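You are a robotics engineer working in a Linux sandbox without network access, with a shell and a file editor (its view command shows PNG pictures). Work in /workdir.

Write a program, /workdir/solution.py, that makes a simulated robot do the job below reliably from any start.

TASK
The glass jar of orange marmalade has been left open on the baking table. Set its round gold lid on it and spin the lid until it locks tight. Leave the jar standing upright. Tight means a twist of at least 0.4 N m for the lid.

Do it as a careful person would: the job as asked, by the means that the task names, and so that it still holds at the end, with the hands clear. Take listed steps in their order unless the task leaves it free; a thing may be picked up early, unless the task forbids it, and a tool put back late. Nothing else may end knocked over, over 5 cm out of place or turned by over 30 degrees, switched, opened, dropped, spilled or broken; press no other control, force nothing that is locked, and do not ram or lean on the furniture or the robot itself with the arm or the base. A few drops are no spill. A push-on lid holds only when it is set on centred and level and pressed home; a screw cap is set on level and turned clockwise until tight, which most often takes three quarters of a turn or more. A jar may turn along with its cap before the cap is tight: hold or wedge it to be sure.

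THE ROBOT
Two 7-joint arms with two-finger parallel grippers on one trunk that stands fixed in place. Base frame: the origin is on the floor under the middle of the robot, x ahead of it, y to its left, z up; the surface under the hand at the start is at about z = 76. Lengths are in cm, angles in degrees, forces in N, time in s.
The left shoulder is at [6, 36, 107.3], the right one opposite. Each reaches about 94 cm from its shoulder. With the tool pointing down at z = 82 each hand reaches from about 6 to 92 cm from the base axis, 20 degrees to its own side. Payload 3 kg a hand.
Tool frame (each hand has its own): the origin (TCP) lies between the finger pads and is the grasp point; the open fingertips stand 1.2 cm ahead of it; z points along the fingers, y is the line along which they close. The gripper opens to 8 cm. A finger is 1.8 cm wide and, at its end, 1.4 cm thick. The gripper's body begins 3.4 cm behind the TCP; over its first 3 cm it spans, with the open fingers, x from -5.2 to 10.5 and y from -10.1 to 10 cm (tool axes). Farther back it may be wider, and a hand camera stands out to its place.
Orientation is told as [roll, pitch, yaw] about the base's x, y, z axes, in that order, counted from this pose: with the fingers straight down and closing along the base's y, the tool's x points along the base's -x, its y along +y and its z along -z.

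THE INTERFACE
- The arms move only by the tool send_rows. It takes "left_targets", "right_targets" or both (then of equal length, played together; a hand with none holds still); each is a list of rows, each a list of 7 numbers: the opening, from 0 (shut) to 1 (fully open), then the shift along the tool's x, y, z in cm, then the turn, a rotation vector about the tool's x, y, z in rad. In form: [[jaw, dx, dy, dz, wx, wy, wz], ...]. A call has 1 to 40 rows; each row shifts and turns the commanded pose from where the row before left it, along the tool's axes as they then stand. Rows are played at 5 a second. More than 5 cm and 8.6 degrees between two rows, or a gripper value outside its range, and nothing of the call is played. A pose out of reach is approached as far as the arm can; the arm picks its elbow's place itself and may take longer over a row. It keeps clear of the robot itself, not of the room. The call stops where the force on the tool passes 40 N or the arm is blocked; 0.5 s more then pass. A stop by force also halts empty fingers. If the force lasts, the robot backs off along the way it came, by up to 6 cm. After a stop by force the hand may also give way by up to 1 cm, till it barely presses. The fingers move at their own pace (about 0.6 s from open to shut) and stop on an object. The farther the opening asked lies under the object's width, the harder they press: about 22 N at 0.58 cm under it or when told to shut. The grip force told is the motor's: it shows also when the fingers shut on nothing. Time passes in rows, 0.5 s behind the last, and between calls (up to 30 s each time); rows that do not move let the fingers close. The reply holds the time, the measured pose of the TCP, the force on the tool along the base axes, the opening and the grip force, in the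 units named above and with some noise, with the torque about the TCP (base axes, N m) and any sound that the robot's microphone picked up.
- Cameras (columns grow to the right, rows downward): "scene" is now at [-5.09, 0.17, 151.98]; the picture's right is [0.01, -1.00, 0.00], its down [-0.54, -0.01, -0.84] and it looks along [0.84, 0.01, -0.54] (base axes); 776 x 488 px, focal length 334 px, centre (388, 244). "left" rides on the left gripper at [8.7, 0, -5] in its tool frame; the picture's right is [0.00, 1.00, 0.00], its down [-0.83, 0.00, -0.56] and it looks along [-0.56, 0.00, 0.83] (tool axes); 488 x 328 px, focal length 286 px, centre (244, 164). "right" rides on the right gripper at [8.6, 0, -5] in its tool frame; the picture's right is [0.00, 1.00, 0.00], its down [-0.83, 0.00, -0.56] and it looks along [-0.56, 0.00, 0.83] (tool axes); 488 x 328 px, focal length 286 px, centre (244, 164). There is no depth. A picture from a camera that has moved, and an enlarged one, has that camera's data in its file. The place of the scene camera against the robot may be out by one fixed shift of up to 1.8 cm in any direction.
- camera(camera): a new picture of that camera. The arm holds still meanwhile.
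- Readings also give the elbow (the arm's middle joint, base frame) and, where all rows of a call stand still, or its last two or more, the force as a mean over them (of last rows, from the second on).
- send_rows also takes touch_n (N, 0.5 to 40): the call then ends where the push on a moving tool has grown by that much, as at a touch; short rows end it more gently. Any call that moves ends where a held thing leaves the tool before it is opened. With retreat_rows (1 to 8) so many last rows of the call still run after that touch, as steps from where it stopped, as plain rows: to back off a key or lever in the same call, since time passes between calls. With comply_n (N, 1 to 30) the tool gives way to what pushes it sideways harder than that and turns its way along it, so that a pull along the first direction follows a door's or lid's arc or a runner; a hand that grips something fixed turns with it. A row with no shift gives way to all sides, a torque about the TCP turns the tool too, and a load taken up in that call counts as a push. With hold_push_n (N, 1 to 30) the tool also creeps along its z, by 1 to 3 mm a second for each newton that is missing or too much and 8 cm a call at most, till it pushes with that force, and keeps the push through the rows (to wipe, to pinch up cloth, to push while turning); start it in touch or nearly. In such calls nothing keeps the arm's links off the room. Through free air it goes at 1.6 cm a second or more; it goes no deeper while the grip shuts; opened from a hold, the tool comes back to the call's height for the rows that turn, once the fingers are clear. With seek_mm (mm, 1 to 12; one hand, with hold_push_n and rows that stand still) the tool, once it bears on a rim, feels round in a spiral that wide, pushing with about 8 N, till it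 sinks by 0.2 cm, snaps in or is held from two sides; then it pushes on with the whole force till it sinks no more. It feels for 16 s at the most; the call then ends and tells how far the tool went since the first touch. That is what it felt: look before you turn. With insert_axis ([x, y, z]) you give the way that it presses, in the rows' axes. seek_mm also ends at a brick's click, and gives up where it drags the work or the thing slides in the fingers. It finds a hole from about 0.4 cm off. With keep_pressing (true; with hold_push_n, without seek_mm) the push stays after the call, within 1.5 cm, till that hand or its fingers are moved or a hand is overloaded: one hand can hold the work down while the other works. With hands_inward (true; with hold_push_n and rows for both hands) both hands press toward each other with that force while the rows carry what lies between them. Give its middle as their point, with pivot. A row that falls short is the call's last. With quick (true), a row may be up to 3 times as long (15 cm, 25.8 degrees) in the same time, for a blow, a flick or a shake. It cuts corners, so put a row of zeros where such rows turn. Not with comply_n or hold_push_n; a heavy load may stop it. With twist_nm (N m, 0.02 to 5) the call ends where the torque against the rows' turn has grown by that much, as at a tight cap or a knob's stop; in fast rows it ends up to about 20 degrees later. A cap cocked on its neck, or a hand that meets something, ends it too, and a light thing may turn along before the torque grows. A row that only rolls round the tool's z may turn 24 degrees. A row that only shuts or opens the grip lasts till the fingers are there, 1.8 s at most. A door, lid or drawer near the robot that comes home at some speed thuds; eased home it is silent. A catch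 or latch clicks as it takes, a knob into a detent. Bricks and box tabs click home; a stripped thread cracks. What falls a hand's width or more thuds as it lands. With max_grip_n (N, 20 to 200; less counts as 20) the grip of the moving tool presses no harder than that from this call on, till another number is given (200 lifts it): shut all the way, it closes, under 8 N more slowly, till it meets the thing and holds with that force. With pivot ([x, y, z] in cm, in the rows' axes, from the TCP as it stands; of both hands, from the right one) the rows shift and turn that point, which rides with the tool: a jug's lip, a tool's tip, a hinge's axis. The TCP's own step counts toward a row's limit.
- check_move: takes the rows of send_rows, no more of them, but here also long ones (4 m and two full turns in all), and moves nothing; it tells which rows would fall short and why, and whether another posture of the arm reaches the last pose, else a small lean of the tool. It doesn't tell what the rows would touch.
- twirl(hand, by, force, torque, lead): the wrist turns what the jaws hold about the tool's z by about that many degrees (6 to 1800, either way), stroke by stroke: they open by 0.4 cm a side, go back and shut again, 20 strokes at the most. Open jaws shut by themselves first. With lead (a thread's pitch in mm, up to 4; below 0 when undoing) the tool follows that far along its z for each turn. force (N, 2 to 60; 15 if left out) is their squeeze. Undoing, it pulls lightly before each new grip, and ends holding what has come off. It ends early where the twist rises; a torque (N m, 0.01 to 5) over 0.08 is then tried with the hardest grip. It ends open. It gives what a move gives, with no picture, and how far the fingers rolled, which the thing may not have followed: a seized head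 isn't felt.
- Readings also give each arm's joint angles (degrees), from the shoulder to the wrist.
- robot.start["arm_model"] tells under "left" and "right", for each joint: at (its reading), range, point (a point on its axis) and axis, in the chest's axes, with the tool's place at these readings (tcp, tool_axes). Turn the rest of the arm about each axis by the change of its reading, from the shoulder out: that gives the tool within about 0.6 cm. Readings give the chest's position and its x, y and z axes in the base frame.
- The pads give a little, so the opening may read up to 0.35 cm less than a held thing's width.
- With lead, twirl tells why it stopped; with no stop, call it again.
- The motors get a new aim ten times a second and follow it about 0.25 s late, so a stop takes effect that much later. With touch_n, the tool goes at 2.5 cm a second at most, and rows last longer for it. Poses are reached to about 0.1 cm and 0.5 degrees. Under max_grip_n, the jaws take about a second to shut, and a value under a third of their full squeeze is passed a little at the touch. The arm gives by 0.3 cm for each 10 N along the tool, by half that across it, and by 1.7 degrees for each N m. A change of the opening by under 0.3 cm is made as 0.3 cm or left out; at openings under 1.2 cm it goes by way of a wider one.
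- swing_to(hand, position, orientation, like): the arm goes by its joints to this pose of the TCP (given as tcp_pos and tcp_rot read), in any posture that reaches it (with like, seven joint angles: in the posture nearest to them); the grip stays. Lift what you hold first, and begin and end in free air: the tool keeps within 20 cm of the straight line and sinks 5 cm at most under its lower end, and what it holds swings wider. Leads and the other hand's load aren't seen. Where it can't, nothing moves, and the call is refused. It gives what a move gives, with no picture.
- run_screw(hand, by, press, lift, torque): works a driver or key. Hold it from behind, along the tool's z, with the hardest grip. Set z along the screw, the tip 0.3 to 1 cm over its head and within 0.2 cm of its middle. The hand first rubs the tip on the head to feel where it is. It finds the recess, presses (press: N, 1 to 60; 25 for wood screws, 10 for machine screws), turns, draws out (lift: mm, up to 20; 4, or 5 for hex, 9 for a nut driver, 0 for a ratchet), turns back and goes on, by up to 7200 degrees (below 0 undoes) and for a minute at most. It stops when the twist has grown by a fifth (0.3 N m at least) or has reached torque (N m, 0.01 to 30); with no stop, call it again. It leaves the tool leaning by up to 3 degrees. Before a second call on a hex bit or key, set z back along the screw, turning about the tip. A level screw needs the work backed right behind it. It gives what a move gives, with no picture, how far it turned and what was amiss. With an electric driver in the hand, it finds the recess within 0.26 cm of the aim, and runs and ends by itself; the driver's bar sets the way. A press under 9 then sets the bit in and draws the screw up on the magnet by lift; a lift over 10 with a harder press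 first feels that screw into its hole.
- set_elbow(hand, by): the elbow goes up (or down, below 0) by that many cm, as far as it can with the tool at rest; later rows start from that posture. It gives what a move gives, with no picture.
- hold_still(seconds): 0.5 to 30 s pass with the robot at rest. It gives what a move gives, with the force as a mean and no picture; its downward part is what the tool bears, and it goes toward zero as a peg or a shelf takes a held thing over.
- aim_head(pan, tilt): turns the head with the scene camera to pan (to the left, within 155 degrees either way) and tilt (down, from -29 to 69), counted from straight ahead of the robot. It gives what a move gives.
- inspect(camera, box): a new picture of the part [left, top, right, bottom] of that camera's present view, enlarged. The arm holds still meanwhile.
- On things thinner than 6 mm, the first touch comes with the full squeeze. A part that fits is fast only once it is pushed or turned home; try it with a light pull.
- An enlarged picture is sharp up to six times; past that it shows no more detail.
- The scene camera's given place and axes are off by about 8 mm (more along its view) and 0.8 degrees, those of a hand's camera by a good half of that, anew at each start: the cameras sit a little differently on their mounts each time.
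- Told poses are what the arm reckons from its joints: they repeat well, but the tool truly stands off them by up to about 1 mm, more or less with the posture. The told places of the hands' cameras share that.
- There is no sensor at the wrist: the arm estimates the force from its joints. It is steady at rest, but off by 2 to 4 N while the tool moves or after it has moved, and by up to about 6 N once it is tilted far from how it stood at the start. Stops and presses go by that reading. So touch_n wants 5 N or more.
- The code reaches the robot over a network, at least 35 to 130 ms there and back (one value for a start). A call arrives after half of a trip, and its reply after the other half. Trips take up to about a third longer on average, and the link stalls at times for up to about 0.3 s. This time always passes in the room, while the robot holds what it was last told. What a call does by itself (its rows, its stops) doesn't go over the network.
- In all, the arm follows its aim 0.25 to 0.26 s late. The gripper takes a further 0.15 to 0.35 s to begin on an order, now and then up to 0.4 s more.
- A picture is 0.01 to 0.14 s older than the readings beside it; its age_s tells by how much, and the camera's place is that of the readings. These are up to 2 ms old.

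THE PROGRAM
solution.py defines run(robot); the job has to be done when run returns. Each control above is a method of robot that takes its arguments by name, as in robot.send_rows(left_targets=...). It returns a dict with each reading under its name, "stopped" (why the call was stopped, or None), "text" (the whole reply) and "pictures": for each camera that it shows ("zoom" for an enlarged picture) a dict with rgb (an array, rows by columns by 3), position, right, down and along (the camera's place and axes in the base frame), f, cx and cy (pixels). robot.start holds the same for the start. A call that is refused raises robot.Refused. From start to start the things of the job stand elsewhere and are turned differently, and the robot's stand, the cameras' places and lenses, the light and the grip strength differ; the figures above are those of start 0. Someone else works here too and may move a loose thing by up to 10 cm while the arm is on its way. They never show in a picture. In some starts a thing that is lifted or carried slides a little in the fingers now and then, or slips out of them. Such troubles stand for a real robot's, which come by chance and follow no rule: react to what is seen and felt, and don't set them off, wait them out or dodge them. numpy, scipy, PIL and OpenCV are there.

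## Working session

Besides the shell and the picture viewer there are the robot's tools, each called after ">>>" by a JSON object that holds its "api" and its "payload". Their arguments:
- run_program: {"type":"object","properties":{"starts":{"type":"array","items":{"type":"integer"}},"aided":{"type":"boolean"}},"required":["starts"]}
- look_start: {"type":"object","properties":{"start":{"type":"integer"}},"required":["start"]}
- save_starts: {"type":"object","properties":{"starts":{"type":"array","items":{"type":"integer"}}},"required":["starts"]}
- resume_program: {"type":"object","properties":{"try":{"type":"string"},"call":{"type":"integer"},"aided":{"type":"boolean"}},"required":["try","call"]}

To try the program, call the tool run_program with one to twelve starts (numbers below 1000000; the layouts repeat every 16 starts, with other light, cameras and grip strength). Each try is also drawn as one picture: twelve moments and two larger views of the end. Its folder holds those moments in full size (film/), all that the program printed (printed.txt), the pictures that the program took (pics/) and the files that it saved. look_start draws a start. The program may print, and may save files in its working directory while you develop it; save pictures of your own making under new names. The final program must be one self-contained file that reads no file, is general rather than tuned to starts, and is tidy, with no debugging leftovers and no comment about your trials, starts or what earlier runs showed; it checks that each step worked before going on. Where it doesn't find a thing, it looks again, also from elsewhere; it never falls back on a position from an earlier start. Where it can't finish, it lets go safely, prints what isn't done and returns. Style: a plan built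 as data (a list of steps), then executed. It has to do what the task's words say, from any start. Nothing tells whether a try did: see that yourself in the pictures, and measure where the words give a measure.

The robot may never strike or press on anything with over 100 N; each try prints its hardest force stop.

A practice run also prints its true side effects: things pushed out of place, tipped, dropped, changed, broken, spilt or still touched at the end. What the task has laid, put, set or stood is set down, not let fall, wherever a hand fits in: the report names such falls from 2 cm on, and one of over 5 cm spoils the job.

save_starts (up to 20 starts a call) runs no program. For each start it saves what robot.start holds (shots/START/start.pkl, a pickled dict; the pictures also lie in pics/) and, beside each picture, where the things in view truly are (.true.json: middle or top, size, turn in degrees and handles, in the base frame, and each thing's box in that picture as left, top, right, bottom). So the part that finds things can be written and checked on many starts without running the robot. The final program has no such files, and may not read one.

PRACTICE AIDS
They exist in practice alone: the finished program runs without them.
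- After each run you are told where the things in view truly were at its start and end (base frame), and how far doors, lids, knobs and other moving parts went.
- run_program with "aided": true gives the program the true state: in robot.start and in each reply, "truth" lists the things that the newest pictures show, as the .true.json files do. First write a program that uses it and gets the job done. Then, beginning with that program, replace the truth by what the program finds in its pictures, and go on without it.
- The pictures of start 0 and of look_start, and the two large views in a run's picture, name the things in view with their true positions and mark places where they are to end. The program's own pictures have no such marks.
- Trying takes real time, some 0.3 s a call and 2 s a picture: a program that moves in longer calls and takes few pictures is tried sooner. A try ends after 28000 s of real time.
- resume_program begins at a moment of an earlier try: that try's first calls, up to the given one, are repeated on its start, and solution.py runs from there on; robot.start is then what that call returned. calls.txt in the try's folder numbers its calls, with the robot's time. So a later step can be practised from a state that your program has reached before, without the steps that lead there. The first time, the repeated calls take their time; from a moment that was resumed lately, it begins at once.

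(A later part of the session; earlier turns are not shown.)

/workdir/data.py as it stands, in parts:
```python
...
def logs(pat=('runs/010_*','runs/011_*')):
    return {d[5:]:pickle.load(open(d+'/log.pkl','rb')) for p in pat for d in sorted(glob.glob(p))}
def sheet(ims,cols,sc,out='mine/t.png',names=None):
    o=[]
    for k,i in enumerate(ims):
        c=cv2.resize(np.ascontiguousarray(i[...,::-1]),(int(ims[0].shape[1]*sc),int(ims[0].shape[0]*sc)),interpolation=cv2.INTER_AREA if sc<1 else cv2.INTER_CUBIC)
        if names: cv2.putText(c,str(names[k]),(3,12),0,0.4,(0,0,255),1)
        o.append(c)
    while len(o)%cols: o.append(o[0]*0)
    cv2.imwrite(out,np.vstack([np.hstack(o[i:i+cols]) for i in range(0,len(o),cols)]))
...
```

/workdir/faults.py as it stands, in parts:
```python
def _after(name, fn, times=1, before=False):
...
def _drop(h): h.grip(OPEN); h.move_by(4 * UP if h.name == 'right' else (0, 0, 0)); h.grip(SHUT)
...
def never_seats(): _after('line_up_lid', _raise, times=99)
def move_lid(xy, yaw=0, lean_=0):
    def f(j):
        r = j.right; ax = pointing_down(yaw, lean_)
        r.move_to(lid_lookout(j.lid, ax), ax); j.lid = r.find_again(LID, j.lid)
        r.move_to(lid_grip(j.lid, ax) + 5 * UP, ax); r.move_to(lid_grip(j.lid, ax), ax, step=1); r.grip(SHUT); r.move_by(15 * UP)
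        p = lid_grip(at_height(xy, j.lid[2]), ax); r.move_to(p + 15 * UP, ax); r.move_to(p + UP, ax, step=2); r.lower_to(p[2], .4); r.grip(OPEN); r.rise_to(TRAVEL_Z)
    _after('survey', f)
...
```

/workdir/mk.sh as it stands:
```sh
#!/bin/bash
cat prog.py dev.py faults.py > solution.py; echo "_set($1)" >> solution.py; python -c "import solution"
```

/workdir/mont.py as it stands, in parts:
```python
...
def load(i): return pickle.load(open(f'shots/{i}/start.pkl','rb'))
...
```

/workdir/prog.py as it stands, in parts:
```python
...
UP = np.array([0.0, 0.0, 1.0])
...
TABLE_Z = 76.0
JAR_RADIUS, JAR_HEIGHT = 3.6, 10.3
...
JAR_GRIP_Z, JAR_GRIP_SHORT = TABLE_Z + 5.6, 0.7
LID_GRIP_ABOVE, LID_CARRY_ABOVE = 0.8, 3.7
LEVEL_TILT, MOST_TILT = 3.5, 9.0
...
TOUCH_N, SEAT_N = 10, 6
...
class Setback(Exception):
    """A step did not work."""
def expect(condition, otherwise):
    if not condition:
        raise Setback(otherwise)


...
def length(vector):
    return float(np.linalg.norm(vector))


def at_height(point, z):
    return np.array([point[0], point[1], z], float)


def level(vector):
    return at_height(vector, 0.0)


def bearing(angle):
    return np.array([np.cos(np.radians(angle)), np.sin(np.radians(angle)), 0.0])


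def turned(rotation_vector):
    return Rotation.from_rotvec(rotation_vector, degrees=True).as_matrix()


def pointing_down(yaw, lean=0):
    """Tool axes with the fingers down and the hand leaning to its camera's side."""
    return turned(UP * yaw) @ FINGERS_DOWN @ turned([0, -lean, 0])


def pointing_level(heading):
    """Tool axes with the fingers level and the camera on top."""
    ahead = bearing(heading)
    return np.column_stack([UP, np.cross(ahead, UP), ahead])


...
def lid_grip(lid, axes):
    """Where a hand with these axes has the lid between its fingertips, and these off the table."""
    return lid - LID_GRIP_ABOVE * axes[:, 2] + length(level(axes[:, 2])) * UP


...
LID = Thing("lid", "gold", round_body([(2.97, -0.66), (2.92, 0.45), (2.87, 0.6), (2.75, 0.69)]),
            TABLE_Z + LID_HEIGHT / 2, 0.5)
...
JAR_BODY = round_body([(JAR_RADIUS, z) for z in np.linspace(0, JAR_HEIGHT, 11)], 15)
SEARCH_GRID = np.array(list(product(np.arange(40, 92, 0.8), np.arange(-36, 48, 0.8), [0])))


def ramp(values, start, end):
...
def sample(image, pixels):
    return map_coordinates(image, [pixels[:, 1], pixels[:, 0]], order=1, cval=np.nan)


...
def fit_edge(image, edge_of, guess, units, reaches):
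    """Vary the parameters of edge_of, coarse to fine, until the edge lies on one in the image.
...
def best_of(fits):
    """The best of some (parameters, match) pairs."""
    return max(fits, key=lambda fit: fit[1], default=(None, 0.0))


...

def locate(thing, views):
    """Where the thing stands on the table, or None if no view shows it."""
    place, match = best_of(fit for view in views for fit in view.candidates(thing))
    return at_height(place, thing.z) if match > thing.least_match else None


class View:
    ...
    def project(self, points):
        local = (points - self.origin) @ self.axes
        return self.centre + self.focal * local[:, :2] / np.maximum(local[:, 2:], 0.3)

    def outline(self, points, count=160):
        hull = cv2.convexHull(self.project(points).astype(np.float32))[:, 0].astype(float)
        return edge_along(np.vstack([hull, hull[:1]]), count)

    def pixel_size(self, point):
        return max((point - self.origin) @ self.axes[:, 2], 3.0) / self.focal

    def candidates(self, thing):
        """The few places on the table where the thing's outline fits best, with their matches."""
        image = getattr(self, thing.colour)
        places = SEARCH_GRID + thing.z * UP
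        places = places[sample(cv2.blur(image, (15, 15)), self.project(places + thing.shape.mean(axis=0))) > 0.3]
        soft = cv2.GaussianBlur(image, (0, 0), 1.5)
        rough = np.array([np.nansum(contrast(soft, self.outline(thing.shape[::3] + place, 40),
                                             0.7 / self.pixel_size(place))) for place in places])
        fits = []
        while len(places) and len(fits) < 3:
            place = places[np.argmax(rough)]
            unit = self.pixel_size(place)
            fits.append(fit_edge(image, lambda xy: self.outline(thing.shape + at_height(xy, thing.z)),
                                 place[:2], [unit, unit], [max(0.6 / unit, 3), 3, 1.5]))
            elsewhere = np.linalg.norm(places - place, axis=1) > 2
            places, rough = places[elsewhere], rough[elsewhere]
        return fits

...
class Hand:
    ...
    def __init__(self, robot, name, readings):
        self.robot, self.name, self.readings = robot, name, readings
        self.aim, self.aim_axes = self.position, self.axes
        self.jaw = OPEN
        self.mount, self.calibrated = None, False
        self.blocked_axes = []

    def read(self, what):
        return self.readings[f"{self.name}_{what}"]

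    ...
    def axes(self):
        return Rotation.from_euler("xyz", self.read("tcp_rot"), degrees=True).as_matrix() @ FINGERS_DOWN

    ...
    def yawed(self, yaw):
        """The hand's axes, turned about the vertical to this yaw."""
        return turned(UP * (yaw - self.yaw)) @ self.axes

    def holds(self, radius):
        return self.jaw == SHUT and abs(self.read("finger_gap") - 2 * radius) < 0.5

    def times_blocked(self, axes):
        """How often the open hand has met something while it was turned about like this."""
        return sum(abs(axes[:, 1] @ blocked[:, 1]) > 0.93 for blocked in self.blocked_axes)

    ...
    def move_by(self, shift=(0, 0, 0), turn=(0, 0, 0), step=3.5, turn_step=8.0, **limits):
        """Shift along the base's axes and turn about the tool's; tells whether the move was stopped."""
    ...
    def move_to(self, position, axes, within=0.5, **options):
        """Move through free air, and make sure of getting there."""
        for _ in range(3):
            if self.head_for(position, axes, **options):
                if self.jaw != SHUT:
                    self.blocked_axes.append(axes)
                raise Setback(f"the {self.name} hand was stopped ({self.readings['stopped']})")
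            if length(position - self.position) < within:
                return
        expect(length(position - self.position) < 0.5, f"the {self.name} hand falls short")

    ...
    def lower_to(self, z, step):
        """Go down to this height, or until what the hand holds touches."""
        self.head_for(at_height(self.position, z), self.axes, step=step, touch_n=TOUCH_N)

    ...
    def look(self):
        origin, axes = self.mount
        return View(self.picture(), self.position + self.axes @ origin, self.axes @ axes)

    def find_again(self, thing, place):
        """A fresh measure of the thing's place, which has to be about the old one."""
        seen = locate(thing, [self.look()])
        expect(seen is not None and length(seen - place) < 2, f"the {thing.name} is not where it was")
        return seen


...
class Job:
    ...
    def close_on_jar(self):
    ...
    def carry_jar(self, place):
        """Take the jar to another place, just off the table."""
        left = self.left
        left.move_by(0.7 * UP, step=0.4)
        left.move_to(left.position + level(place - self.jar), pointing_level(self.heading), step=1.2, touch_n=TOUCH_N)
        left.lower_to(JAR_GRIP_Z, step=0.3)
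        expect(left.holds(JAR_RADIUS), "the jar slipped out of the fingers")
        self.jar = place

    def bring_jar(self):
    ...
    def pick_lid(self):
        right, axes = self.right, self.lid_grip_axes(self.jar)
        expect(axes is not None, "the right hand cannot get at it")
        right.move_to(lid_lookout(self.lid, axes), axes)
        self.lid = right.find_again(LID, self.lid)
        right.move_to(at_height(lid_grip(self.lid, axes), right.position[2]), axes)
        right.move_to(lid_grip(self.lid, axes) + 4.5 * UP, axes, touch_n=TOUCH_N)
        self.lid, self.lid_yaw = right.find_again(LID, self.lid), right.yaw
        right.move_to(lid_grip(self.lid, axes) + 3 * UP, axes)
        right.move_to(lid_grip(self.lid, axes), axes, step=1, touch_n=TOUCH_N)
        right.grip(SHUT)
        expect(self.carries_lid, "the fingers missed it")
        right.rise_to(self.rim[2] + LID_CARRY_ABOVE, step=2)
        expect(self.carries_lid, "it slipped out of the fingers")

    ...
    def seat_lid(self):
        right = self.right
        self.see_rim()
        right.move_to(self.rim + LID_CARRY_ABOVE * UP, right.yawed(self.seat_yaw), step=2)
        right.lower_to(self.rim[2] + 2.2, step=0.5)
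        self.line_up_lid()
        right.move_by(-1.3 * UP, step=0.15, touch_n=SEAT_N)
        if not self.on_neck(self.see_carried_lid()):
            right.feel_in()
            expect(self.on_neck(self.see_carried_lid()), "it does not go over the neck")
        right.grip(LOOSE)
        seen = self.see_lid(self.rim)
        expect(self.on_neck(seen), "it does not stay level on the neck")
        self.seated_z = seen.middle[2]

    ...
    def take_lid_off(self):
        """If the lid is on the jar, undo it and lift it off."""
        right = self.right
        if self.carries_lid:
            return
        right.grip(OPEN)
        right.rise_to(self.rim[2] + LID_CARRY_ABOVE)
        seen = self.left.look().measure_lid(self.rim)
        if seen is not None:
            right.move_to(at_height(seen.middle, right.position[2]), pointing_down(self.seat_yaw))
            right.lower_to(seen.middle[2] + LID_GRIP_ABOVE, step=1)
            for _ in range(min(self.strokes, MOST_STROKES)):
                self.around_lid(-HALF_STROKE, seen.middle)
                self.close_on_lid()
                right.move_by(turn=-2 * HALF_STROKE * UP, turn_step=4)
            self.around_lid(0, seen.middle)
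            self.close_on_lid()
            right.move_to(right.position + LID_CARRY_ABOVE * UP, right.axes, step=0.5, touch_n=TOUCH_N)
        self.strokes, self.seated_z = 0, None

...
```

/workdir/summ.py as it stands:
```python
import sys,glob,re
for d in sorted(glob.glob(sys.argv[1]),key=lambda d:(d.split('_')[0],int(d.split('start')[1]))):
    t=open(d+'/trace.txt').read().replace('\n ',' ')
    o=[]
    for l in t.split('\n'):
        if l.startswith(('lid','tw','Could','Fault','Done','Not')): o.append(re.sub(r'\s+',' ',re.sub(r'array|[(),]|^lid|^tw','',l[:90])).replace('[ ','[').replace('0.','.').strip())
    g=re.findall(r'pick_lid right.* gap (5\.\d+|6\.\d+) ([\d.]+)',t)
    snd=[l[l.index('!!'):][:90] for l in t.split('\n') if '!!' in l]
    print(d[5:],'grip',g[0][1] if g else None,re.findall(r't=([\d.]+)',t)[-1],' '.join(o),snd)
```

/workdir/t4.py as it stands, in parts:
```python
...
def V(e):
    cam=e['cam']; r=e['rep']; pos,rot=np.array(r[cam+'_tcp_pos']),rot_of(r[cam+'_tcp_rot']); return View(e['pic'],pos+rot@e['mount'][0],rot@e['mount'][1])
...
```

```bash
cd /workdir && python - <<'E'
s=open('prog.py').read()
def rep(a,b):
    global s
    assert a in s, a
    s=s.replace(a,b)
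rep('''def locate(thing, views):
    """Where the thing stands on the table, or None if no view shows it."""
    place, match = best_of(fit for view in views for fit in view.candidates(thing))
    return at_height(place, thing.z) if match > thing.least_match else None
''','''def locate(thing, views, expected=None):
    """Where the thing stands on the table, or None. At the expected place a poorer match will do."""
    def credit(place):
        return 0.4 * thing.least_match if expected is not None and length(place - expected) < SAME_PLACE else 0

    place, match = best_of((place, match + credit(place)) for view in views for place, match in view.candidates(thing))
    return place if match > thing.least_match else None
''')
rep('''            fits.append(fit_edge(image, lambda xy: self.outline(thing.shape + at_height(xy, thing.z)),
                                 place[:2], [unit, unit], [max(0.6 / unit, 3), 3, 1.5]))
''','''            xy, match = fit_edge(image, lambda xy: self.outline(thing.shape + at_height(xy, thing.z)),
                                 place[:2], [unit, unit], [max(0.6 / unit, 3), 3, 1.5])
            fits.append((at_height(xy, thing.z), match))
''')
rep('''SEARCH_GRID = np.array(list(product(np.arange(40, 92, 0.8), np.arange(-36, 48, 0.8), [0])))
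''','''SEARCH_GRID = np.array(list(product(np.arange(40, 92, 0.8), np.arange(-36, 48, 0.8), [0])))
SAME_PLACE = 2.0
''')
rep('''        seen = locate(thing, [self.look()])
        expect(seen is not None and length(seen - place) < 2, f"the {thing.name} is not where it was")
        return seen
''','''        seen = locate(thing, [self.look()], place)
        if seen is None:
            self.failed_axes.append(self.axes)
        expect(seen is not None and length(seen - place) < SAME_PLACE, f"the {thing.name} is not seen where it was")
        return seen
''')
s=s.replace('blocked_axes','failed_axes').replace('times_blocked','times_failed')
rep('''        """How often the open hand has met something while it was turned about like this."""
        return sum(abs(axes[:, 1] @ blocked[:, 1]) > 0.93 for blocked in self.failed_axes)''','''        """How often the open hand, turned about like this, has met something or lost sight of its thing."""
        return sum(abs(axes[:, 1] @ failed[:, 1]) > 0.93 for failed in self.failed_axes)''')
rep('''        """Take the jar to another place, just off the table."""
        left = self.left
        left.move_by(0.7 * UP, step=0.4)
        left.move_to(left.position + level(place - self.jar), pointing_level(self.heading), step=1.2, touch_n=TOUCH_N)
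        left.lower_to(JAR_GRIP_Z, step=0.3)
        expect(left.holds(JAR_RADIUS), "the jar slipped out of the fingers")
        self.jar = place
''','''        """Take the jar to another place, just off the table. Where it catches, take a new grip and go on."""
        left = self.left
        for _ in range(3):
            start = left.position
            left.move_by(0.7 * UP, step=0.4)
            left.move_by(level(place - self.jar), step=1.2, touch_n=TOUCH_N)
            left.lower_to(JAR_GRIP_Z, step=0.3)
            expect(left.holds(JAR_RADIUS), "the jar slipped out of the fingers")
            self.jar = self.jar + level(left.position - start)
            if length(place - self.jar) < 1:
                return
            self.close_on_jar()
        raise Setback("something is in the jar's way")
''')
rep('LID_GRIP_ABOVE, LID_CARRY_ABOVE = 0.8, 3.7','LID_GRIP_ABOVE, LID_CARRY_Z = 0.8, TABLE_Z + JAR_HEIGHT + 3.7')
s=s.replace('self.rim[2] + LID_CARRY_ABOVE','LID_CARRY_Z').replace('self.rim + LID_CARRY_ABOVE * UP','at_height(self.rim, LID_CARRY_Z)').replace('right.position + LID_CARRY_ABOVE * UP','at_height(right.position, LID_CARRY_Z)')
rep('''f"the {self.name} hand was stopped ({self.readings['stopped']})"''','''f"the {self.name} hand met something or lost what it held"''')
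open('prog.py','w').write(s)
s=open('faults.py').read()
rep("def move_lid(xy, yaw=0, lean_=0):","def move_lid(xy, yaw=0, lean_=0, yaw2=None):")
rep("        p = lid_grip(at_height(xy","        ax = ax if yaw2 is None else pointing_down(yaw2)\n        p = lid_grip(at_height(xy")
rep("_POS =","""def drop_at(d):
    def f(j):
        u = level(j.right.position - j.rim); j.right.move_to(at_height(j.rim + d * u / length(u), LID_CARRY_Z), j.right.yawed(j.seat_yaw), step=2); _drop(j.right)
    _after('pick_lid', f)
_POS =""")
open('faults.py','w').write(s)
E
awk 'length>120' prog.py; ./mk.sh '{14:"heading(-40)",0:"move_lid((58,5),175,0,100)",11:"drop_at(7.3)",9:"drop_at(6)",15:"drop_at(4.5)",13:"drop_at(3.2)",2:"drop_at(2)",5:"drop_at(1)",4:"drop_at(5.2)",12:"drop_at(3.8)"}'
```

```text
(no output)
```

>>> {"api": "run_program", "payload": {"starts": [14,0,11,9,15,13,2,5,4,12], "aided": true}}

```text
start 14: the program ran to its end; ended at 291 s after 157 calls; force stops 0; side effects: none; picture: runs/020_start14/film.png
truly, at the start (base frame, cm): jam jar middle [55.3, 10.6, 81.1], turned -156.0 degrees; lid middle [68.0, -8.0, 76.7], turned -90.0 degrees; dough ball middle [90.0, 13.4, 77.4]; spare baking tray middle [92.5, 49.0, 77.4], turned -92.0 degrees; dough ball middle [91.2, 9.1, 77.3]; dough ball middle [94.9, 13.3, 77.4]
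truly, at the end (base frame, cm): jam jar middle [55.4, 10.4, 81.1], turned -152.0 degrees; lid middle [55.4, 10.4, 85.9], turned 45.0 degrees; dough ball middle [86.4, -5.2, 77.3]; dough ball middle [88.2, -10.6, 77.3]
Fault heading(-40)
Could not spin the lid down: the lid sits cocked.
Done: the lid is tight and the jar stands upright.

start 0: the program ran to its end; ended at 110 s after 99 calls; force stops 1, the hardest at 60 N; side effects: jam jar/cap is still touched; picture: runs/020_start0/film.png
truly, at the start (base frame, cm): jam jar middle [61.0, -6.1, 81.1], turned 2.0 degrees; lid middle [73.0, -8.0, 76.7], turned -90.0 degrees; dough ball middle [95.0, 13.4, 77.4]; dough ball middle [96.2, 9.0, 77.3]; dough ball middle [91.4, -5.3, 77.3]; dough ball middle [96.1, 3.9, 77.4]; tray of dough balls middle [96.6, 2.5, 77.4], turned -87.0 degrees; dough ball middle [96.1, -0.5, 77.2]; dough ball middle [99.9, 13.3, 77.4]; dough ball middle [99.7, 9.4, 77.2]; dough ball middle [100.2, 5.3, 77.3]; dough ball middle [96.1, -5.6, 77.4]; dough ball middle [93.2, -10.6, 77.3]
truly, at the end (base frame, cm): jam jar middle [61.2, -6.7, 81.1], turned 1.0 degrees; lid middle [53.7, -15.9, 105.2], turned 95.0 degrees
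Fault move_lid((58,5),175,0,100)
Could not find the jar and the lid: the right hand met something or lost what it held.
Could not find the jar and the lid: no lid is seen lying on the table.
Could not find the jar and the lid: no lid is seen lying on the table.
Could not find the jar and the lid: no lid is seen lying on the table.
Could not find the jar and the lid: no lid is seen lying on the table.
Could not find the jar and the lid: no lid is seen lying on the table.
Could not find the jar and the lid: no lid is seen lying on the table.
Could not find the jar and the lid: no lid is seen lying on the table.
ERR  ~~~~^^^^^ |   File "solution.py", line 759, in run |     job.let_go() |     ~~~~~~~~~~^^ |   File "solution.py", line 722, in let_go |     self.clear_right() |     ~~~~~~~~~~~~~~~~^^ |   File "so

start 11: the program ran to its end; ended at 195 s after 124 calls; force stops 0; side effects: none; picture: runs/020_start11/film.png
truly, at the start (base frame, cm): jam jar middle [67.8, 1.0, 81.1], turned 170.0 degrees; lid middle [73.0, -8.0, 76.7], turned -90.0 degrees
truly, at the end (base frame, cm): jam jar middle [67.8, 0.8, 81.1], turned 168.0 degrees; lid middle [67.8, 0.8, 85.9], turned -12.0 degrees; dough ball middle [95.0, 13.4, 77.4]; dough ball middle [91.4, -5.3, 77.3]
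Fault drop_at(7.3)
Could not set the lid on the jar: the lid slipped out of the fingers.
Done: the lid is tight and the jar stands upright.

start 9: the program ran to its end; ended at 752 s after 360 calls; force stops 0; side effects: none; picture: runs/020_start9/film.png
truly, at the start (base frame, cm): jam jar middle [67.1, 4.3, 81.1], turned 127.0 degrees; lid middle [73.0, -8.0, 76.7], turned -90.0 degrees; dough ball middle [95.0, 13.4, 77.4]; dough ball middle [96.2, 9.1, 77.3]; dough ball middle [96.1, 3.9, 77.4]
truly, at the end (base frame, cm): jam jar middle [67.0, 4.4, 81.1], turned 129.0 degrees; lid middle [73.7, -8.5, 76.7], turned 141.0 degrees; dough ball middle [95.0, 13.4, 77.4]; dough ball middle [91.4, -5.2, 77.3]; dough ball middle [96.2, 9.1, 77.3]; dough ball middle [96.1, 3.9, 77.4]; dough ball middle [96.1, -0.5, 77.2]; tray of dough balls middle [96.6, 2.6, 77.4], turned -87.0 degrees; dough ball middle [99.7, 9.4, 77.2]; dough ball middle [96.1, -5.5, 77.4]; dough ball middle [93.2, -10.6, 77.3]
Fault drop_at(6)
Could not set the lid on the jar: the lid slipped out of the fingers.
Could not set the lid on the jar: it does not go over the neck.
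Could not set the lid on the jar: it does not go over the neck.
Could not set the lid on the jar: it does not go over the neck.
Could not set the lid on the jar: it does not go over the neck.
Could not set the lid on the jar: it does not go over the neck.
Could not set the lid on the jar: it does not go over the neck.
Could not set the lid on the jar: it does not go over the neck.
Not done: set the lid on the jar; spin the lid down; tighten the lid; leave the jar standing in its place.

start 15: the program ran to its end; ended at 259 s after 148 calls; force stops 0; side effects: none; picture: runs/020_start15/film.png
truly, at the start (base frame, cm): jam jar middle [64.7, 6.8, 81.1], turned 65.0 degrees; lid middle [78.0, -8.0, 76.7], turned -90.0 degrees
truly, at the end (base frame, cm): jam jar middle [64.5, 6.7, 81.1], turned 65.0 degrees; lid middle [64.5, 6.7, 85.9], turned -137.0 degrees
Fault drop_at(4.5)
Could not set the lid on the jar: the lid slipped out of the fingers.
Could not pick up the lid: it slipped out of the fingers.
Done: the lid is tight and the jar stands upright.

start 13: the program ran to its end; ended at 710 s after 360 calls; force stops 0; side effects: none; picture: runs/020_start13/film.png
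truly, at the start (base frame, cm): jam jar middle [64.9, 1.1, 81.1], turned -55.0 degrees; lid middle [78.0, -8.0, 76.7], turned -90.0 degrees; dough ball middle [100.0, 13.4, 77.4]; dough ball middle [101.2, 9.0, 77.3]; dough ball middle [101.1, 3.9, 77.4]; dough ball middle [96.4, -5.3, 77.3]; dough ball middle [104.9, 13.3, 77.4]
truly, at the end (base frame, cm): 
Fault drop_at(3.2)
Could not set the lid on the jar: the lid slipped out of the fingers.
Could not set the lid on the jar: it does not go over the neck.
Could not set the lid on the jar: it does not go over the neck.
Could not set the lid on the jar: it does not go over the neck.
Could not set the lid on the jar: it does not go over the neck.
Could not set the lid on the jar: it does not go over the neck.
Could not set the lid on the jar: it does not go over the neck.
Could not set the lid on the jar: it does not go over the neck.
Not done: set the lid on the jar; spin the lid down; tighten the lid; leave the jar standing in its place.

start 2: the program ran to its end; ended at 192 s after 112 calls; force stops 0; side effects: none; picture: runs/020_start2/film.png
truly, at the start (base frame, cm): jam jar middle [72.9, -1.4, 81.1], turned 23.0 degrees; lid middle [78.0, -13.0, 76.7], turned -90.0 degrees
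truly, at the end (base frame, cm): jam jar middle [72.9, -1.5, 81.1], turned 23.0 degrees; lid middle [72.9, -1.5, 85.9], turned -1.0 degrees; dough ball middle [96.4, -10.2, 77.3]; dough ball middle [101.1, -1.1, 77.4]
Fault drop_at(2)
Could not set the lid on the jar: the lid slipped out of the fingers.
Done: the lid is tight and the jar stands upright.

start 5: the program ran to its end; ended at 204 s after 128 calls; force stops 0; side effects: none; picture: runs/020_start5/film.png
truly, at the start (base frame, cm): jam jar middle [62.0, 11.0, 81.1], turned 72.0 degrees; lid middle [73.0, -13.0, 76.7], turned -90.0 degrees; dough ball middle [93.2, -15.6, 77.3]; dough ball middle [91.4, -10.2, 77.3]
truly, at the end (base frame, cm): jam jar middle [61.9, 11.0, 81.1], turned 70.0 degrees; lid middle [61.9, 11.0, 86.0], turned 14.0 degrees
Fault drop_at(1)
Could not set the lid on the jar: the lid slipped out of the fingers.
Done: the lid is tight and the jar stands upright.

start 4: the program ran to its end; ended at 722 s after 348 calls; force stops 0; side effects: none; picture: runs/020_start4/film.png
truly, at the start (base frame, cm): jam jar middle [57.4, 15.3, 81.1], turned 128.0 degrees; lid middle [73.0, -8.0, 76.7], turned -90.0 degrees; dough ball middle [93.2, -10.6, 77.3]; dough ball middle [91.4, -5.3, 77.3]
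truly, at the end (base frame, cm): 
Fault drop_at(5.2)
Could not set the lid on the jar: the lid slipped out of the fingers.
Could not set the lid on the jar: it does not go over the neck.
Could not set the lid on the jar: it does not go over the neck.
Could not set the lid on the jar: it does not go over the neck.
Could not set the lid on the jar: it does not go over the neck.
Could not set the lid on the jar: it does not go over the neck.
Could not set the lid on the jar: it does not go over the neck.
Could not set the lid on the jar: it does not go over the neck.
Not done: set the lid on the jar; spin the lid down; tighten the lid; leave the jar standing in its place.

start 12: the program ran to its end; ended at 721 s after 346 calls; force stops 0; side effects: none; picture: runs/020_start12/film.png
truly, at the start (base frame, cm): jam jar middle [56.2, 13.5, 81.1], turned -142.0 degrees; lid middle [68.0, -8.0, 76.7], turned -90.0 degrees
truly, at the end (base frame, cm): jam jar middle [56.1, 13.7, 81.1], turned -141.0 degrees; lid middle [59.8, 3.4, 76.7], turned 136.0 degrees; dough ball middle [86.4, -5.3, 77.3]; dough ball middle [88.2, -10.6, 77.3]
Fault drop_at(3.8)
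Could not set the lid on the jar: the lid slipped out of the fingers.
Could not set the lid on the jar: it does not go over the neck.
Could not set the lid on the jar: it does not go over the neck.
Could not set the lid on the jar: it does not go over the neck.
Could not set the lid on the jar: it does not go over the neck.
Could not set the lid on the jar: it does not go over the neck.
Could not set the lid on the jar: it does not go over the neck.
Could not set the lid on the jar: it does not go over the neck.
Not done: set the lid on the jar; spin the lid down; tighten the lid; leave the jar standing in its place.
```

```bash
cd /workdir && python summ.py 'runs/020_start14' | cut -c1-700; python summ.py 'runs/020_start5' | cut -c1-700; grep '^#' runs/020_start5/trace.txt | tail -8 | cut -c1-200;  grep -B7 -A1 'Could not pick' runs/020_start15/trace.txt | cut -c1-200; for s in 9 13 4 12 15 11 2; do grep 'take_lid_off left' runs/020_start$s/trace.txt | head -1| cut -c1-200; done; cat > t8.py <<'E'
from t4 import *
L=logs(('runs/020_start9','runs/020_start12','runs/020_start14'))
ims=[];names=[]
for k in L:
    E=L[k]
    if k.endswith('14'):
        sel=[e for e in E if e['tag'].startswith('spin_lid')][:1]+[e for e in E if e['tag']=='pick_lid'][1:2]+[e for e in E if 'line_up' in e['tag']][:1]
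    else:
        i0=[i for i,e in enumerate(E) if e['tag']=='take_lid_off'][0]
        sel=[e for e in E[i0:] if e['tag']=='pick_lid'][:2]+[e for e in E[i0:] if 'line_up' in e['tag']][:1]
    for e in sel: ims.append(e['pic']['rgb']); names.append(k[-2:]+e['tag'][:22])
sheet(ims,3,1,names=names)
E
python t8.py
```

```text
020_start14 grip 26.2 290.8 Fault heading-40 [.05 -.07 1.38] 1.9 [.04 -.04 1.04] 1.4 [-.01 .05 1.05] 1.4 [-.04 .02 .06] 1.4 [-.04 . .03] .6 [.18 -.14 -.25] 3.9 Could not spin the lid down: the lid sits cocked. [.37 -.3 -.29] 6.4 [.06 .12 1.53] 1.7 [.03 . 1.09] 1.2 [-.02 .01 .05] 1.4 [-.02 .01 .04] 1.1 [-.02 .03 -.26] .7 .17 .43 .44 .35 .71 .76 .79 .82 .93 .90 .91 .99 1.14 [.02 .02 -.28] .4 Done: the lid is tight and the jar stands upright. []
020_start5 grip 28.0 203.6 Fault drop_at1 Could not set the lid on the jar: the lid slipped out of the fingers. None [.06 -. 1.53] 1.6 [-. .08 .99] 1.3 [.07 -.01 1. ] 1.2 [. -.07 1.01] 1.2 [-.06 . 1.01] 1.4 [. .07 1. ] 1.3 [.02 -.08 1.01] 1.3 [.01 .02 .02] 1.3 [. .02 .01] 1.3 [-.01 -.02 -.28] .9 -.17 .12 .32 .24 .36 .38 .46 .34 .20 .22 .15 .56 .59 .66 [-.02 .04 -.27] 1.1 Done: the lid is tight and the jar stands upright. []
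# 25 seat_lid/line_up_lid/see_carried_lid/see_lid left [('jam jar', [61.9, 11.0, 81.2], 72.0, 0), ('lid', [61.9, 11.0, 87.3], -80.0, 0)]
# 26 seat_lid/line_up_lid/see_carried_lid/see_lid left [('jam jar', [61.9, 11.0, 81.1], 72.0, 0), ('lid', [61.9, 11.1, 87.3], -80.0, 0)]
# 27 seat_lid/line_up_lid/see_carried_lid/see_lid left [('jam jar', [61.9, 11.0, 81.1], 72.0, 0), ('lid', [61.9, 10.9, 87.3], -80.0, 0)]
# 28 seat_lid/see_carried_lid/see_lid left [('jam jar', [61.9, 11.0, 81.1], 72.0, 0), ('lid', [61.9, 11.0, 86.2], -80.0, 0)]
# 29 seat_lid/see_lid left [('jam jar', [61.9, 11.0, 81.1], 72.0, 0), ('lid', [61.9, 11.0, 86.2], -80.0, 0)]
# 30 spin_lid/check_lid_drawn_down/see_lid left [('jam jar', [61.9, 11.0, 81.1], 71.0, 0), ('lid', [61.9, 11.0, 86.0], 23.0, 0)]
# 31 tighten_lid/check_lid_drawn_down/see_lid left [('jam jar', [61.9, 11.0, 81.2], 70.0, 0), ('lid', [61.9, 11.0, 86.0], 14.0, 0)]
# 32 leave_jar left [('jam jar', [61.9, 11.0, 81.1], 70.0, 0), ('lid', [61.9, 11.0, 86.0], 14.0, 0)]
t=101.4 pick_lid right [66.4, -12.43, 97.01] [0.1, 0.4, 115.0] F [-2.1, -0.1, -1.7] gap 8.01 0.1  
t=108.0 pick_lid right [66.4, -12.17, 81.99] [0.0, -0.1, 114.6] F [-2.4, -2.3, -1.8] gap 8.01 0.0  
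# 19 pick_lid right [('jam jar', [64.6, 6.8, 81.1], 65.0, 0), ('lid', [66.6, -12.5, 76.7], 150.0, 0)]
t=108.9 pick_lid right [66.55, -12.5, 80.5] [-0.1, -0.1, 115.1] F [-3.0, 1.3, -1.7] gap 8.01 0.1  
t=110.7 pick_lid right [66.62, -12.5, 77.48] [-0.1, -0.1, 115.1] F [-2.1, -0.5, -0.1] gap 8.01 0.0  
t=112.4 pick_lid right [66.61, -12.5, 77.48] [-0.1, -0.1, 115.1] F [-2.1, -0.5, -0.2] gap 6.02 27.9  
t=114.4 pick_lid right [66.6, -12.54, 89.96] [-0.2, -0.1, 115.1] F [-2.4, 0.6, -1.6] gap 5.04 0.1  STOP stopped in row 7 (right hand): the held thing left the tool; the commanded pose is now the measu
Could not pick up the lid: it slipped out of the fingers.
t=116.0 let_go/clear_right right [66.58, -12.55, 89.97] [-0.1, -0.1, 115.1] F [-2.8, 0.5, -1.2] gap 8.01 0.0  
# 12 take_lid_off left [('jam jar', [67.1, 4.3, 81.1], 127.0, 0), ('lid', [73.4, -8.7, 76.7], 143.0, 180)]
# 11 take_lid_off left [('jam jar', [64.9, 1.1, 81.1], -55.0, 0), ('lid', [67.0, -6.7, 76.7], -94.0, 180)]
# 11 take_lid_off left [('jam jar', [57.4, 15.3, 81.1], 128.0, 0), ('lid', [66.9, 0.6, 76.7], 153.0, 180)]
# 11 take_lid_off left [('jam jar', [56.1, 13.4, 81.2], -142.0, 0), ('lid', [59.6, 3.3, 76.7], 130.0, 180)]
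# 11 take_lid_off left [('jam jar', [64.7, 6.8, 81.1], 65.0, 0), ('lid', [66.6, -12.5, 76.7], 150.0, 0)]
# 11 take_lid_off left [('jam jar', [67.8, 1.0, 81.1], 170.0, 0), ('lid', [71.6, -5.5, 76.7], -100.0, 0)]
# 11 take_lid_off left [('jam jar', [72.9, -1.4, 81.1], 23.0, 0), ('lid', [79.6, -18.9, 76.7], -91.0, 0)]
```

View /workdir/mine/t.png

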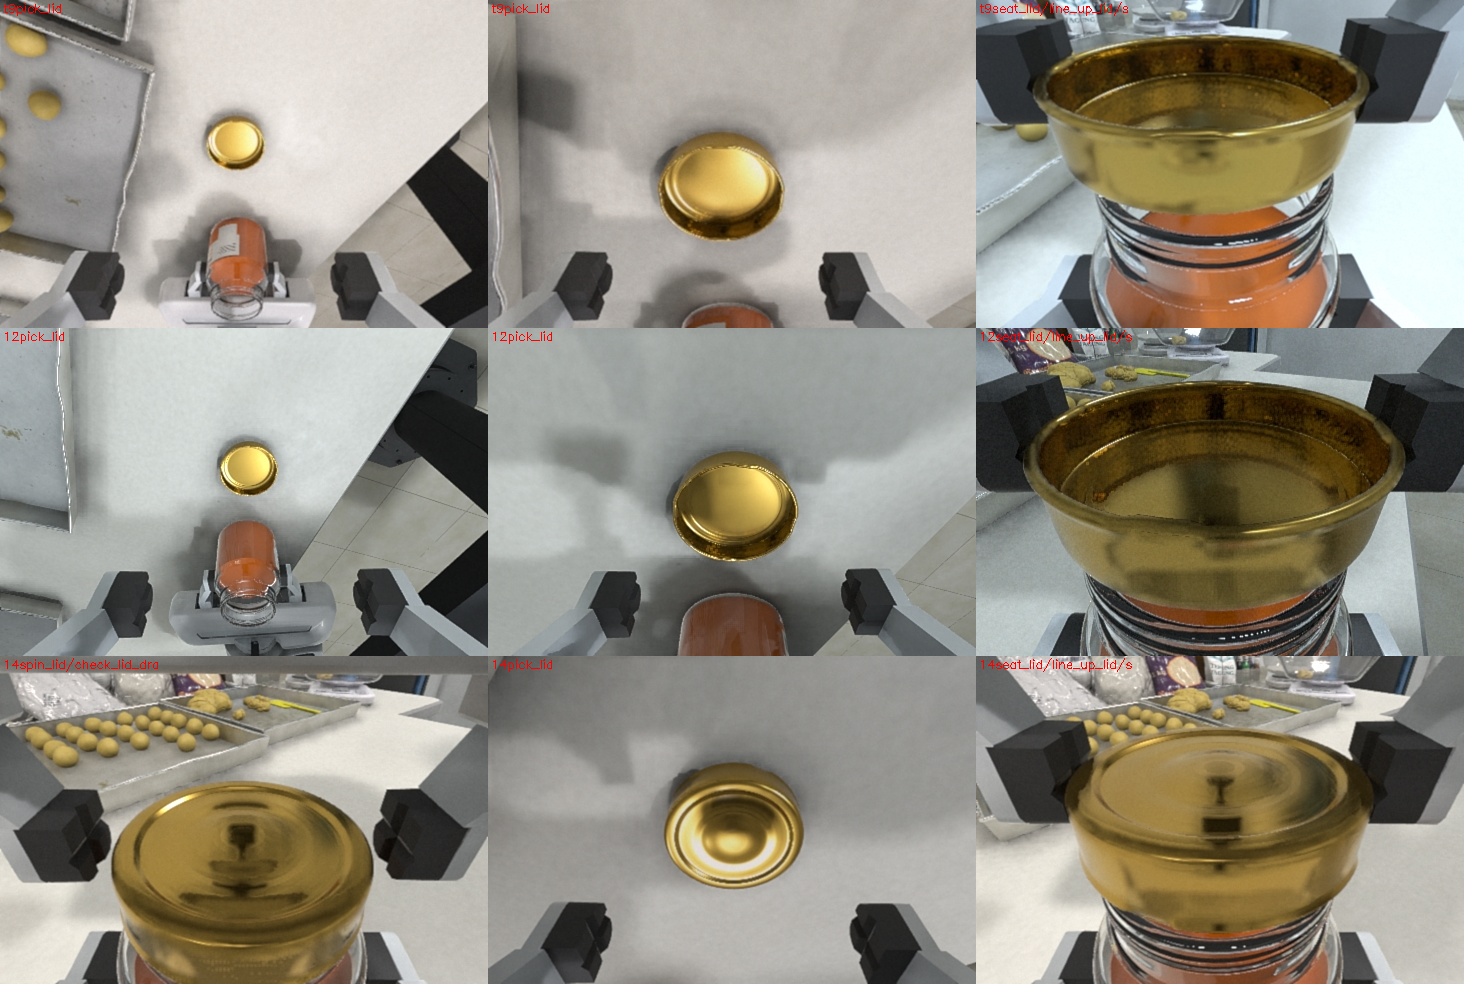

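```bash
cd /workdir && grep -E -B12 -A5 'sits cocked' runs/020_start14/trace.txt | cut -c1-210; cat > t8.py <<'E'
from t4 import *
import glob,pickle
R=collections.defaultdict(list)
for d in sorted(glob.glob('runs/01[456789]_*')+glob.glob('runs/020_*')):
    L=pickle.load(open(d+'/log.pkl','rb')); n=collections.Counter()
    for e in L:
        if e['tag']=='pick_lid' and e['rep']['right_tcp_pos'][2]<85:
            T=e['known'].get('lid'); up=bool(T and T['tilt']>90); n[up]+=1
            if n[up]>2: continue
            v=V(e); p=locate(LID,[v])
            if p is None: continue
            rgb=e['pic']['rgb'].astype(np.float32)+3
            away=np.degrees(np.arctan2(*(p-v.origin)[1::-1]))
            wall=np.array([p+2.75*bearing(away+a)+z*UP for a in range(-50,51,5) for z in(-.1,.1,.3)])
            near=np.array([p+2.95*bearing(away+180+a)+z*UP for a in range(-50,51,5) for z in(-.3,0,.3)])
            f=lambda im,q: np.nanmedian(sample(im,v.project(q)))
            gr=np.log(rgb[...,1]/rgb[...,0]); br=np.log(rgb[...,2]/rgb[...,0])
            R[up].append((f(gr,wall)-f(gr,near),f(br,wall)-f(br,near),f(v.dark,wall)-f(v.dark,near)))
for k,v in R.items():
    v=np.array(v); print(k,len(v),np.percentile(v,[0,5,50,95,100],axis=0).T.round(2))
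E
python t8.py
```

```text
t=73.9 spin_lid/around_lid right [55.33, 10.7, 87.02] [0.1, -0.2, -169.4] F [-0.5, -0.8, -0.1] gap 7.36 0.0  
t=75.6 spin_lid/close_on_lid right [55.34, 10.68, 87.0] [0.1, -0.2, -169.9] F [-0.4, -0.9, 0.3] gap 6.0 26.2  
t=81.9 spin_lid right [55.3, 10.6, 86.87] [0.4, -0.1, 90.2] F [-3.2, -3.2, 0.2] gap 6.0 26.1  
t=83.1 spin_lid/around_lid right [55.33, 10.67, 87.01] [-0.1, -0.4, 90.1] F [-0.8, -0.8, -0.2] gap 7.32 0.0  
t=86.2 spin_lid/around_lid right [55.3, 10.5, 87.02] [-0.2, 0.0, -170.2] F [-0.9, 0.1, 0.2] gap 7.32 0.1  
t=87.0 spin_lid/around_lid right [55.35, 10.61, 86.93] [-0.2, 0.0, -170.5] F [-1.1, -0.2, 0.6] gap 7.32 0.1  
t=88.6 spin_lid/close_on_lid right [55.33, 10.66, 86.95] [-0.1, 0.0, -170.1] F [-1.0, -0.4, 2.8] gap 6.04 26.1  
t=92.8 spin_lid right [55.31, 10.57, 86.88] [0.0, 0.1, 133.2] F [-1.5, -0.4, 0.4] gap 6.04 26.3  STOP stopped in row 15 (right hand): the torque grew by the amount asked; the commanded pose is now the measured 
t=93.9 spin_lid/check_lid_drawn_down/around_lid right [55.31, 10.58, 86.88] [0.0, 0.1, 133.4] F [-1.2, -0.2, 0.4] gap 7.32 0.0  
t=94.7 spin_lid/check_lid_drawn_down/around_lid right [55.31, 10.58, 86.76] [0.0, 0.1, 140.5] F [-1.4, -0.5, 0.6] gap 7.32 0.1  
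# 16 spin_lid/check_lid_drawn_down/see_lid left [('jam jar', [55.3, 10.6, 81.1], -156.0, 0), ('lid', [55.3, 10.6, 86.0], 14.0, 0)]
lid (array([ 0.18, -0.14, -0.25]), 3.9)
Could not spin the lid down: the lid sits cocked.
t=96.7 take_lid_off right [55.3, 10.59, 86.77] [0.0, 0.1, 140.3] F [-1.2, -0.5, 0.5] gap 8.0 0.0  
t=97.5 take_lid_off right [55.31, 10.6, 90.03] [0.0, 0.1, 140.3] F [-0.6, -0.8, 0.7] gap 8.0 0.1  
# 17 take_lid_off left [('jam jar', [55.3, 10.6, 81.2], -156.0, 0), ('lid', [55.3, 10.6, 86.0], 14.0, 0)]
lid (array([ 0.37, -0.3 , -0.29]), 6.4)
t=98.8 take_lid_off right [55.66, 10.36, 89.99] [0.0, 0.0, 139.8] F [-1.1, -0.6, 1.2] gap 8.0 0.1  
False 70 [[-0.11 -0.02  0.02  0.09  0.14]
 [-0.21 -0.17 -0.01  0.17  0.2 ]
 [-1.3  -1.27 -1.02 -0.16  0.13]]
True 8 [[-0.23 -0.23 -0.22 -0.2  -0.2 ]
 [-1.66 -1.65 -1.53 -1.4  -1.39]
 [ 1.22  1.24  1.3   1.41  1.43]]
```

```bash
cd /workdir && cat > t7.py <<'E'
from t4 import *
L=logs(('runs/020_start14',))['020_start14']
ims=[]
for i in (16,17):
    e=L[i]; v=V(e); rim=e['rim']
    def edge(pose):
        tilt = turned(level(pose[3:])) if len(pose) > 3 else np.eye(3)
        return v.outline(LID.shape @ tilt.T + near + v.axes @ pose[:3])
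    near=rim-.3*UP; units = v.pixel_size(near) * np.array([1, 1, 2, 25, 25])
    img=cv2.resize(e['pic']['rgb'],None,fx=2,fy=2,interpolation=cv2.INTER_CUBIC)
    for g in [(0, 0, 0), (0.5, 0, 0), (-0.5, 0, 0), (0, 0.5, 0), (0, -0.5, 0)]:
        s,m0=fit_edge(v.gold,edge,g,units[:3],[24,12,6]); p,m1=fit_edge(v.gold,edge,[*s,0,0],units,[6,4]); q,m2=fit_edge(v.yellow,edge,p,units,[3,1.5,1.5])
        print(s.round(2),round(m0,2),p.round(2),round(m1,2),q.round(2),round(m2,2))
    q0,m=fit_edge(v.yellow,edge,[0,0,0,0,0],units,[3,1.5,1.5]); print('direct',q0.round(2),round(m,2))
    q1,m=fit_edge(v.yellow,edge,s,units[:3],[6,3]); print('y3',q1.round(2),round(m,2)); q1,m=fit_edge(v.yellow,edge,[*q1,0,0],units,[3,1.5,1.5]); print('y5',q1.round(2),round(m,2))
    for pose,c in ((q,(255,0,0)),(q0,(0,255,0))):
        for a in edge(pose)[0]: cv2.circle(img,tuple(np.round(a*2+.5).astype(int)),2,c,-1)
    ims.append(img); ims.append(cv2.resize(np.repeat((v.gold*127).astype(np.uint8)[...,None],3,2),None,fx=2,fy=2))
sheet(ims,2,.7)
E
python t7.py
```

```text
[-0.01 -0.19  0.38] 0.59 [-0.01 -0.33  0.18  6.93  7.81] 0.62 [-0.01 -0.17  0.16  2.4   3.04] 0.35
[-0.01 -0.19  0.37] 0.59 [-0.01 -0.33  0.18  6.89  7.83] 0.62 [-0.02 -0.28  0.38  4.15  5.05] 0.32
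[-0.01 -0.19  0.37] 0.59 [-0.01 -0.32  0.18  6.92  7.79] 0.62 [-0.02 -0.28  0.38  4.19  5.06] 0.32
[-0.01 -0.19  0.37] 0.59 [-0.01 -0.32  0.18  6.9   7.63] 0.62 [-0.02 -0.28  0.38  4.15  5.08] 0.32
[-0.01 -0.19  0.38] 0.58 [-0.01 -0.33  0.17  7.    7.85] 0.62 [-0.02 -0.28  0.37  4.2   5.07] 0.32
direct [-0.01 -0.04 -0.04  0.69  0.67] 0.59
y3 [-0.01 -0.01 -0.02] 0.69
y5 [-0.01 -0.04 -0.03  0.65  0.7 ] 0.59
[ 0.   -0.19  0.35] 0.58 [ 0.01 -0.31  0.16  6.73  7.57] 0.62 [-0.01 -0.27  0.39  3.92  5.08] 0.31
[ 0.   -0.18  0.35] 0.58 [ 0.01 -0.31  0.16  6.78  7.62] 0.62 [-0.01 -0.27  0.39  3.95  5.08] 0.31
[ 0.   -0.19  0.34] 0.58 [ 0.01 -0.31  0.15  6.84  7.78] 0.62 [-0.01 -0.27  0.39  3.95  5.11] 0.31
[ 0.01 -0.19  0.34] 0.58 [ 0.01 -0.31  0.15  6.8   7.6 ] 0.62 [-0.01 -0.27  0.39  3.94  5.1 ] 0.31
[ 0.01 -0.18  0.34] 0.58 [ 0.01 -0.31  0.16  6.8   7.63] 0.62 [-0.01 -0.27  0.39  3.95  5.09] 0.31
direct [ 0.01 -0.03 -0.06  0.74  0.7 ] 0.58
y3 [ 0.01 -0.01 -0.06] 0.67
y5 [ 0.01 -0.03 -0.06  0.76  0.72] 0.58
```

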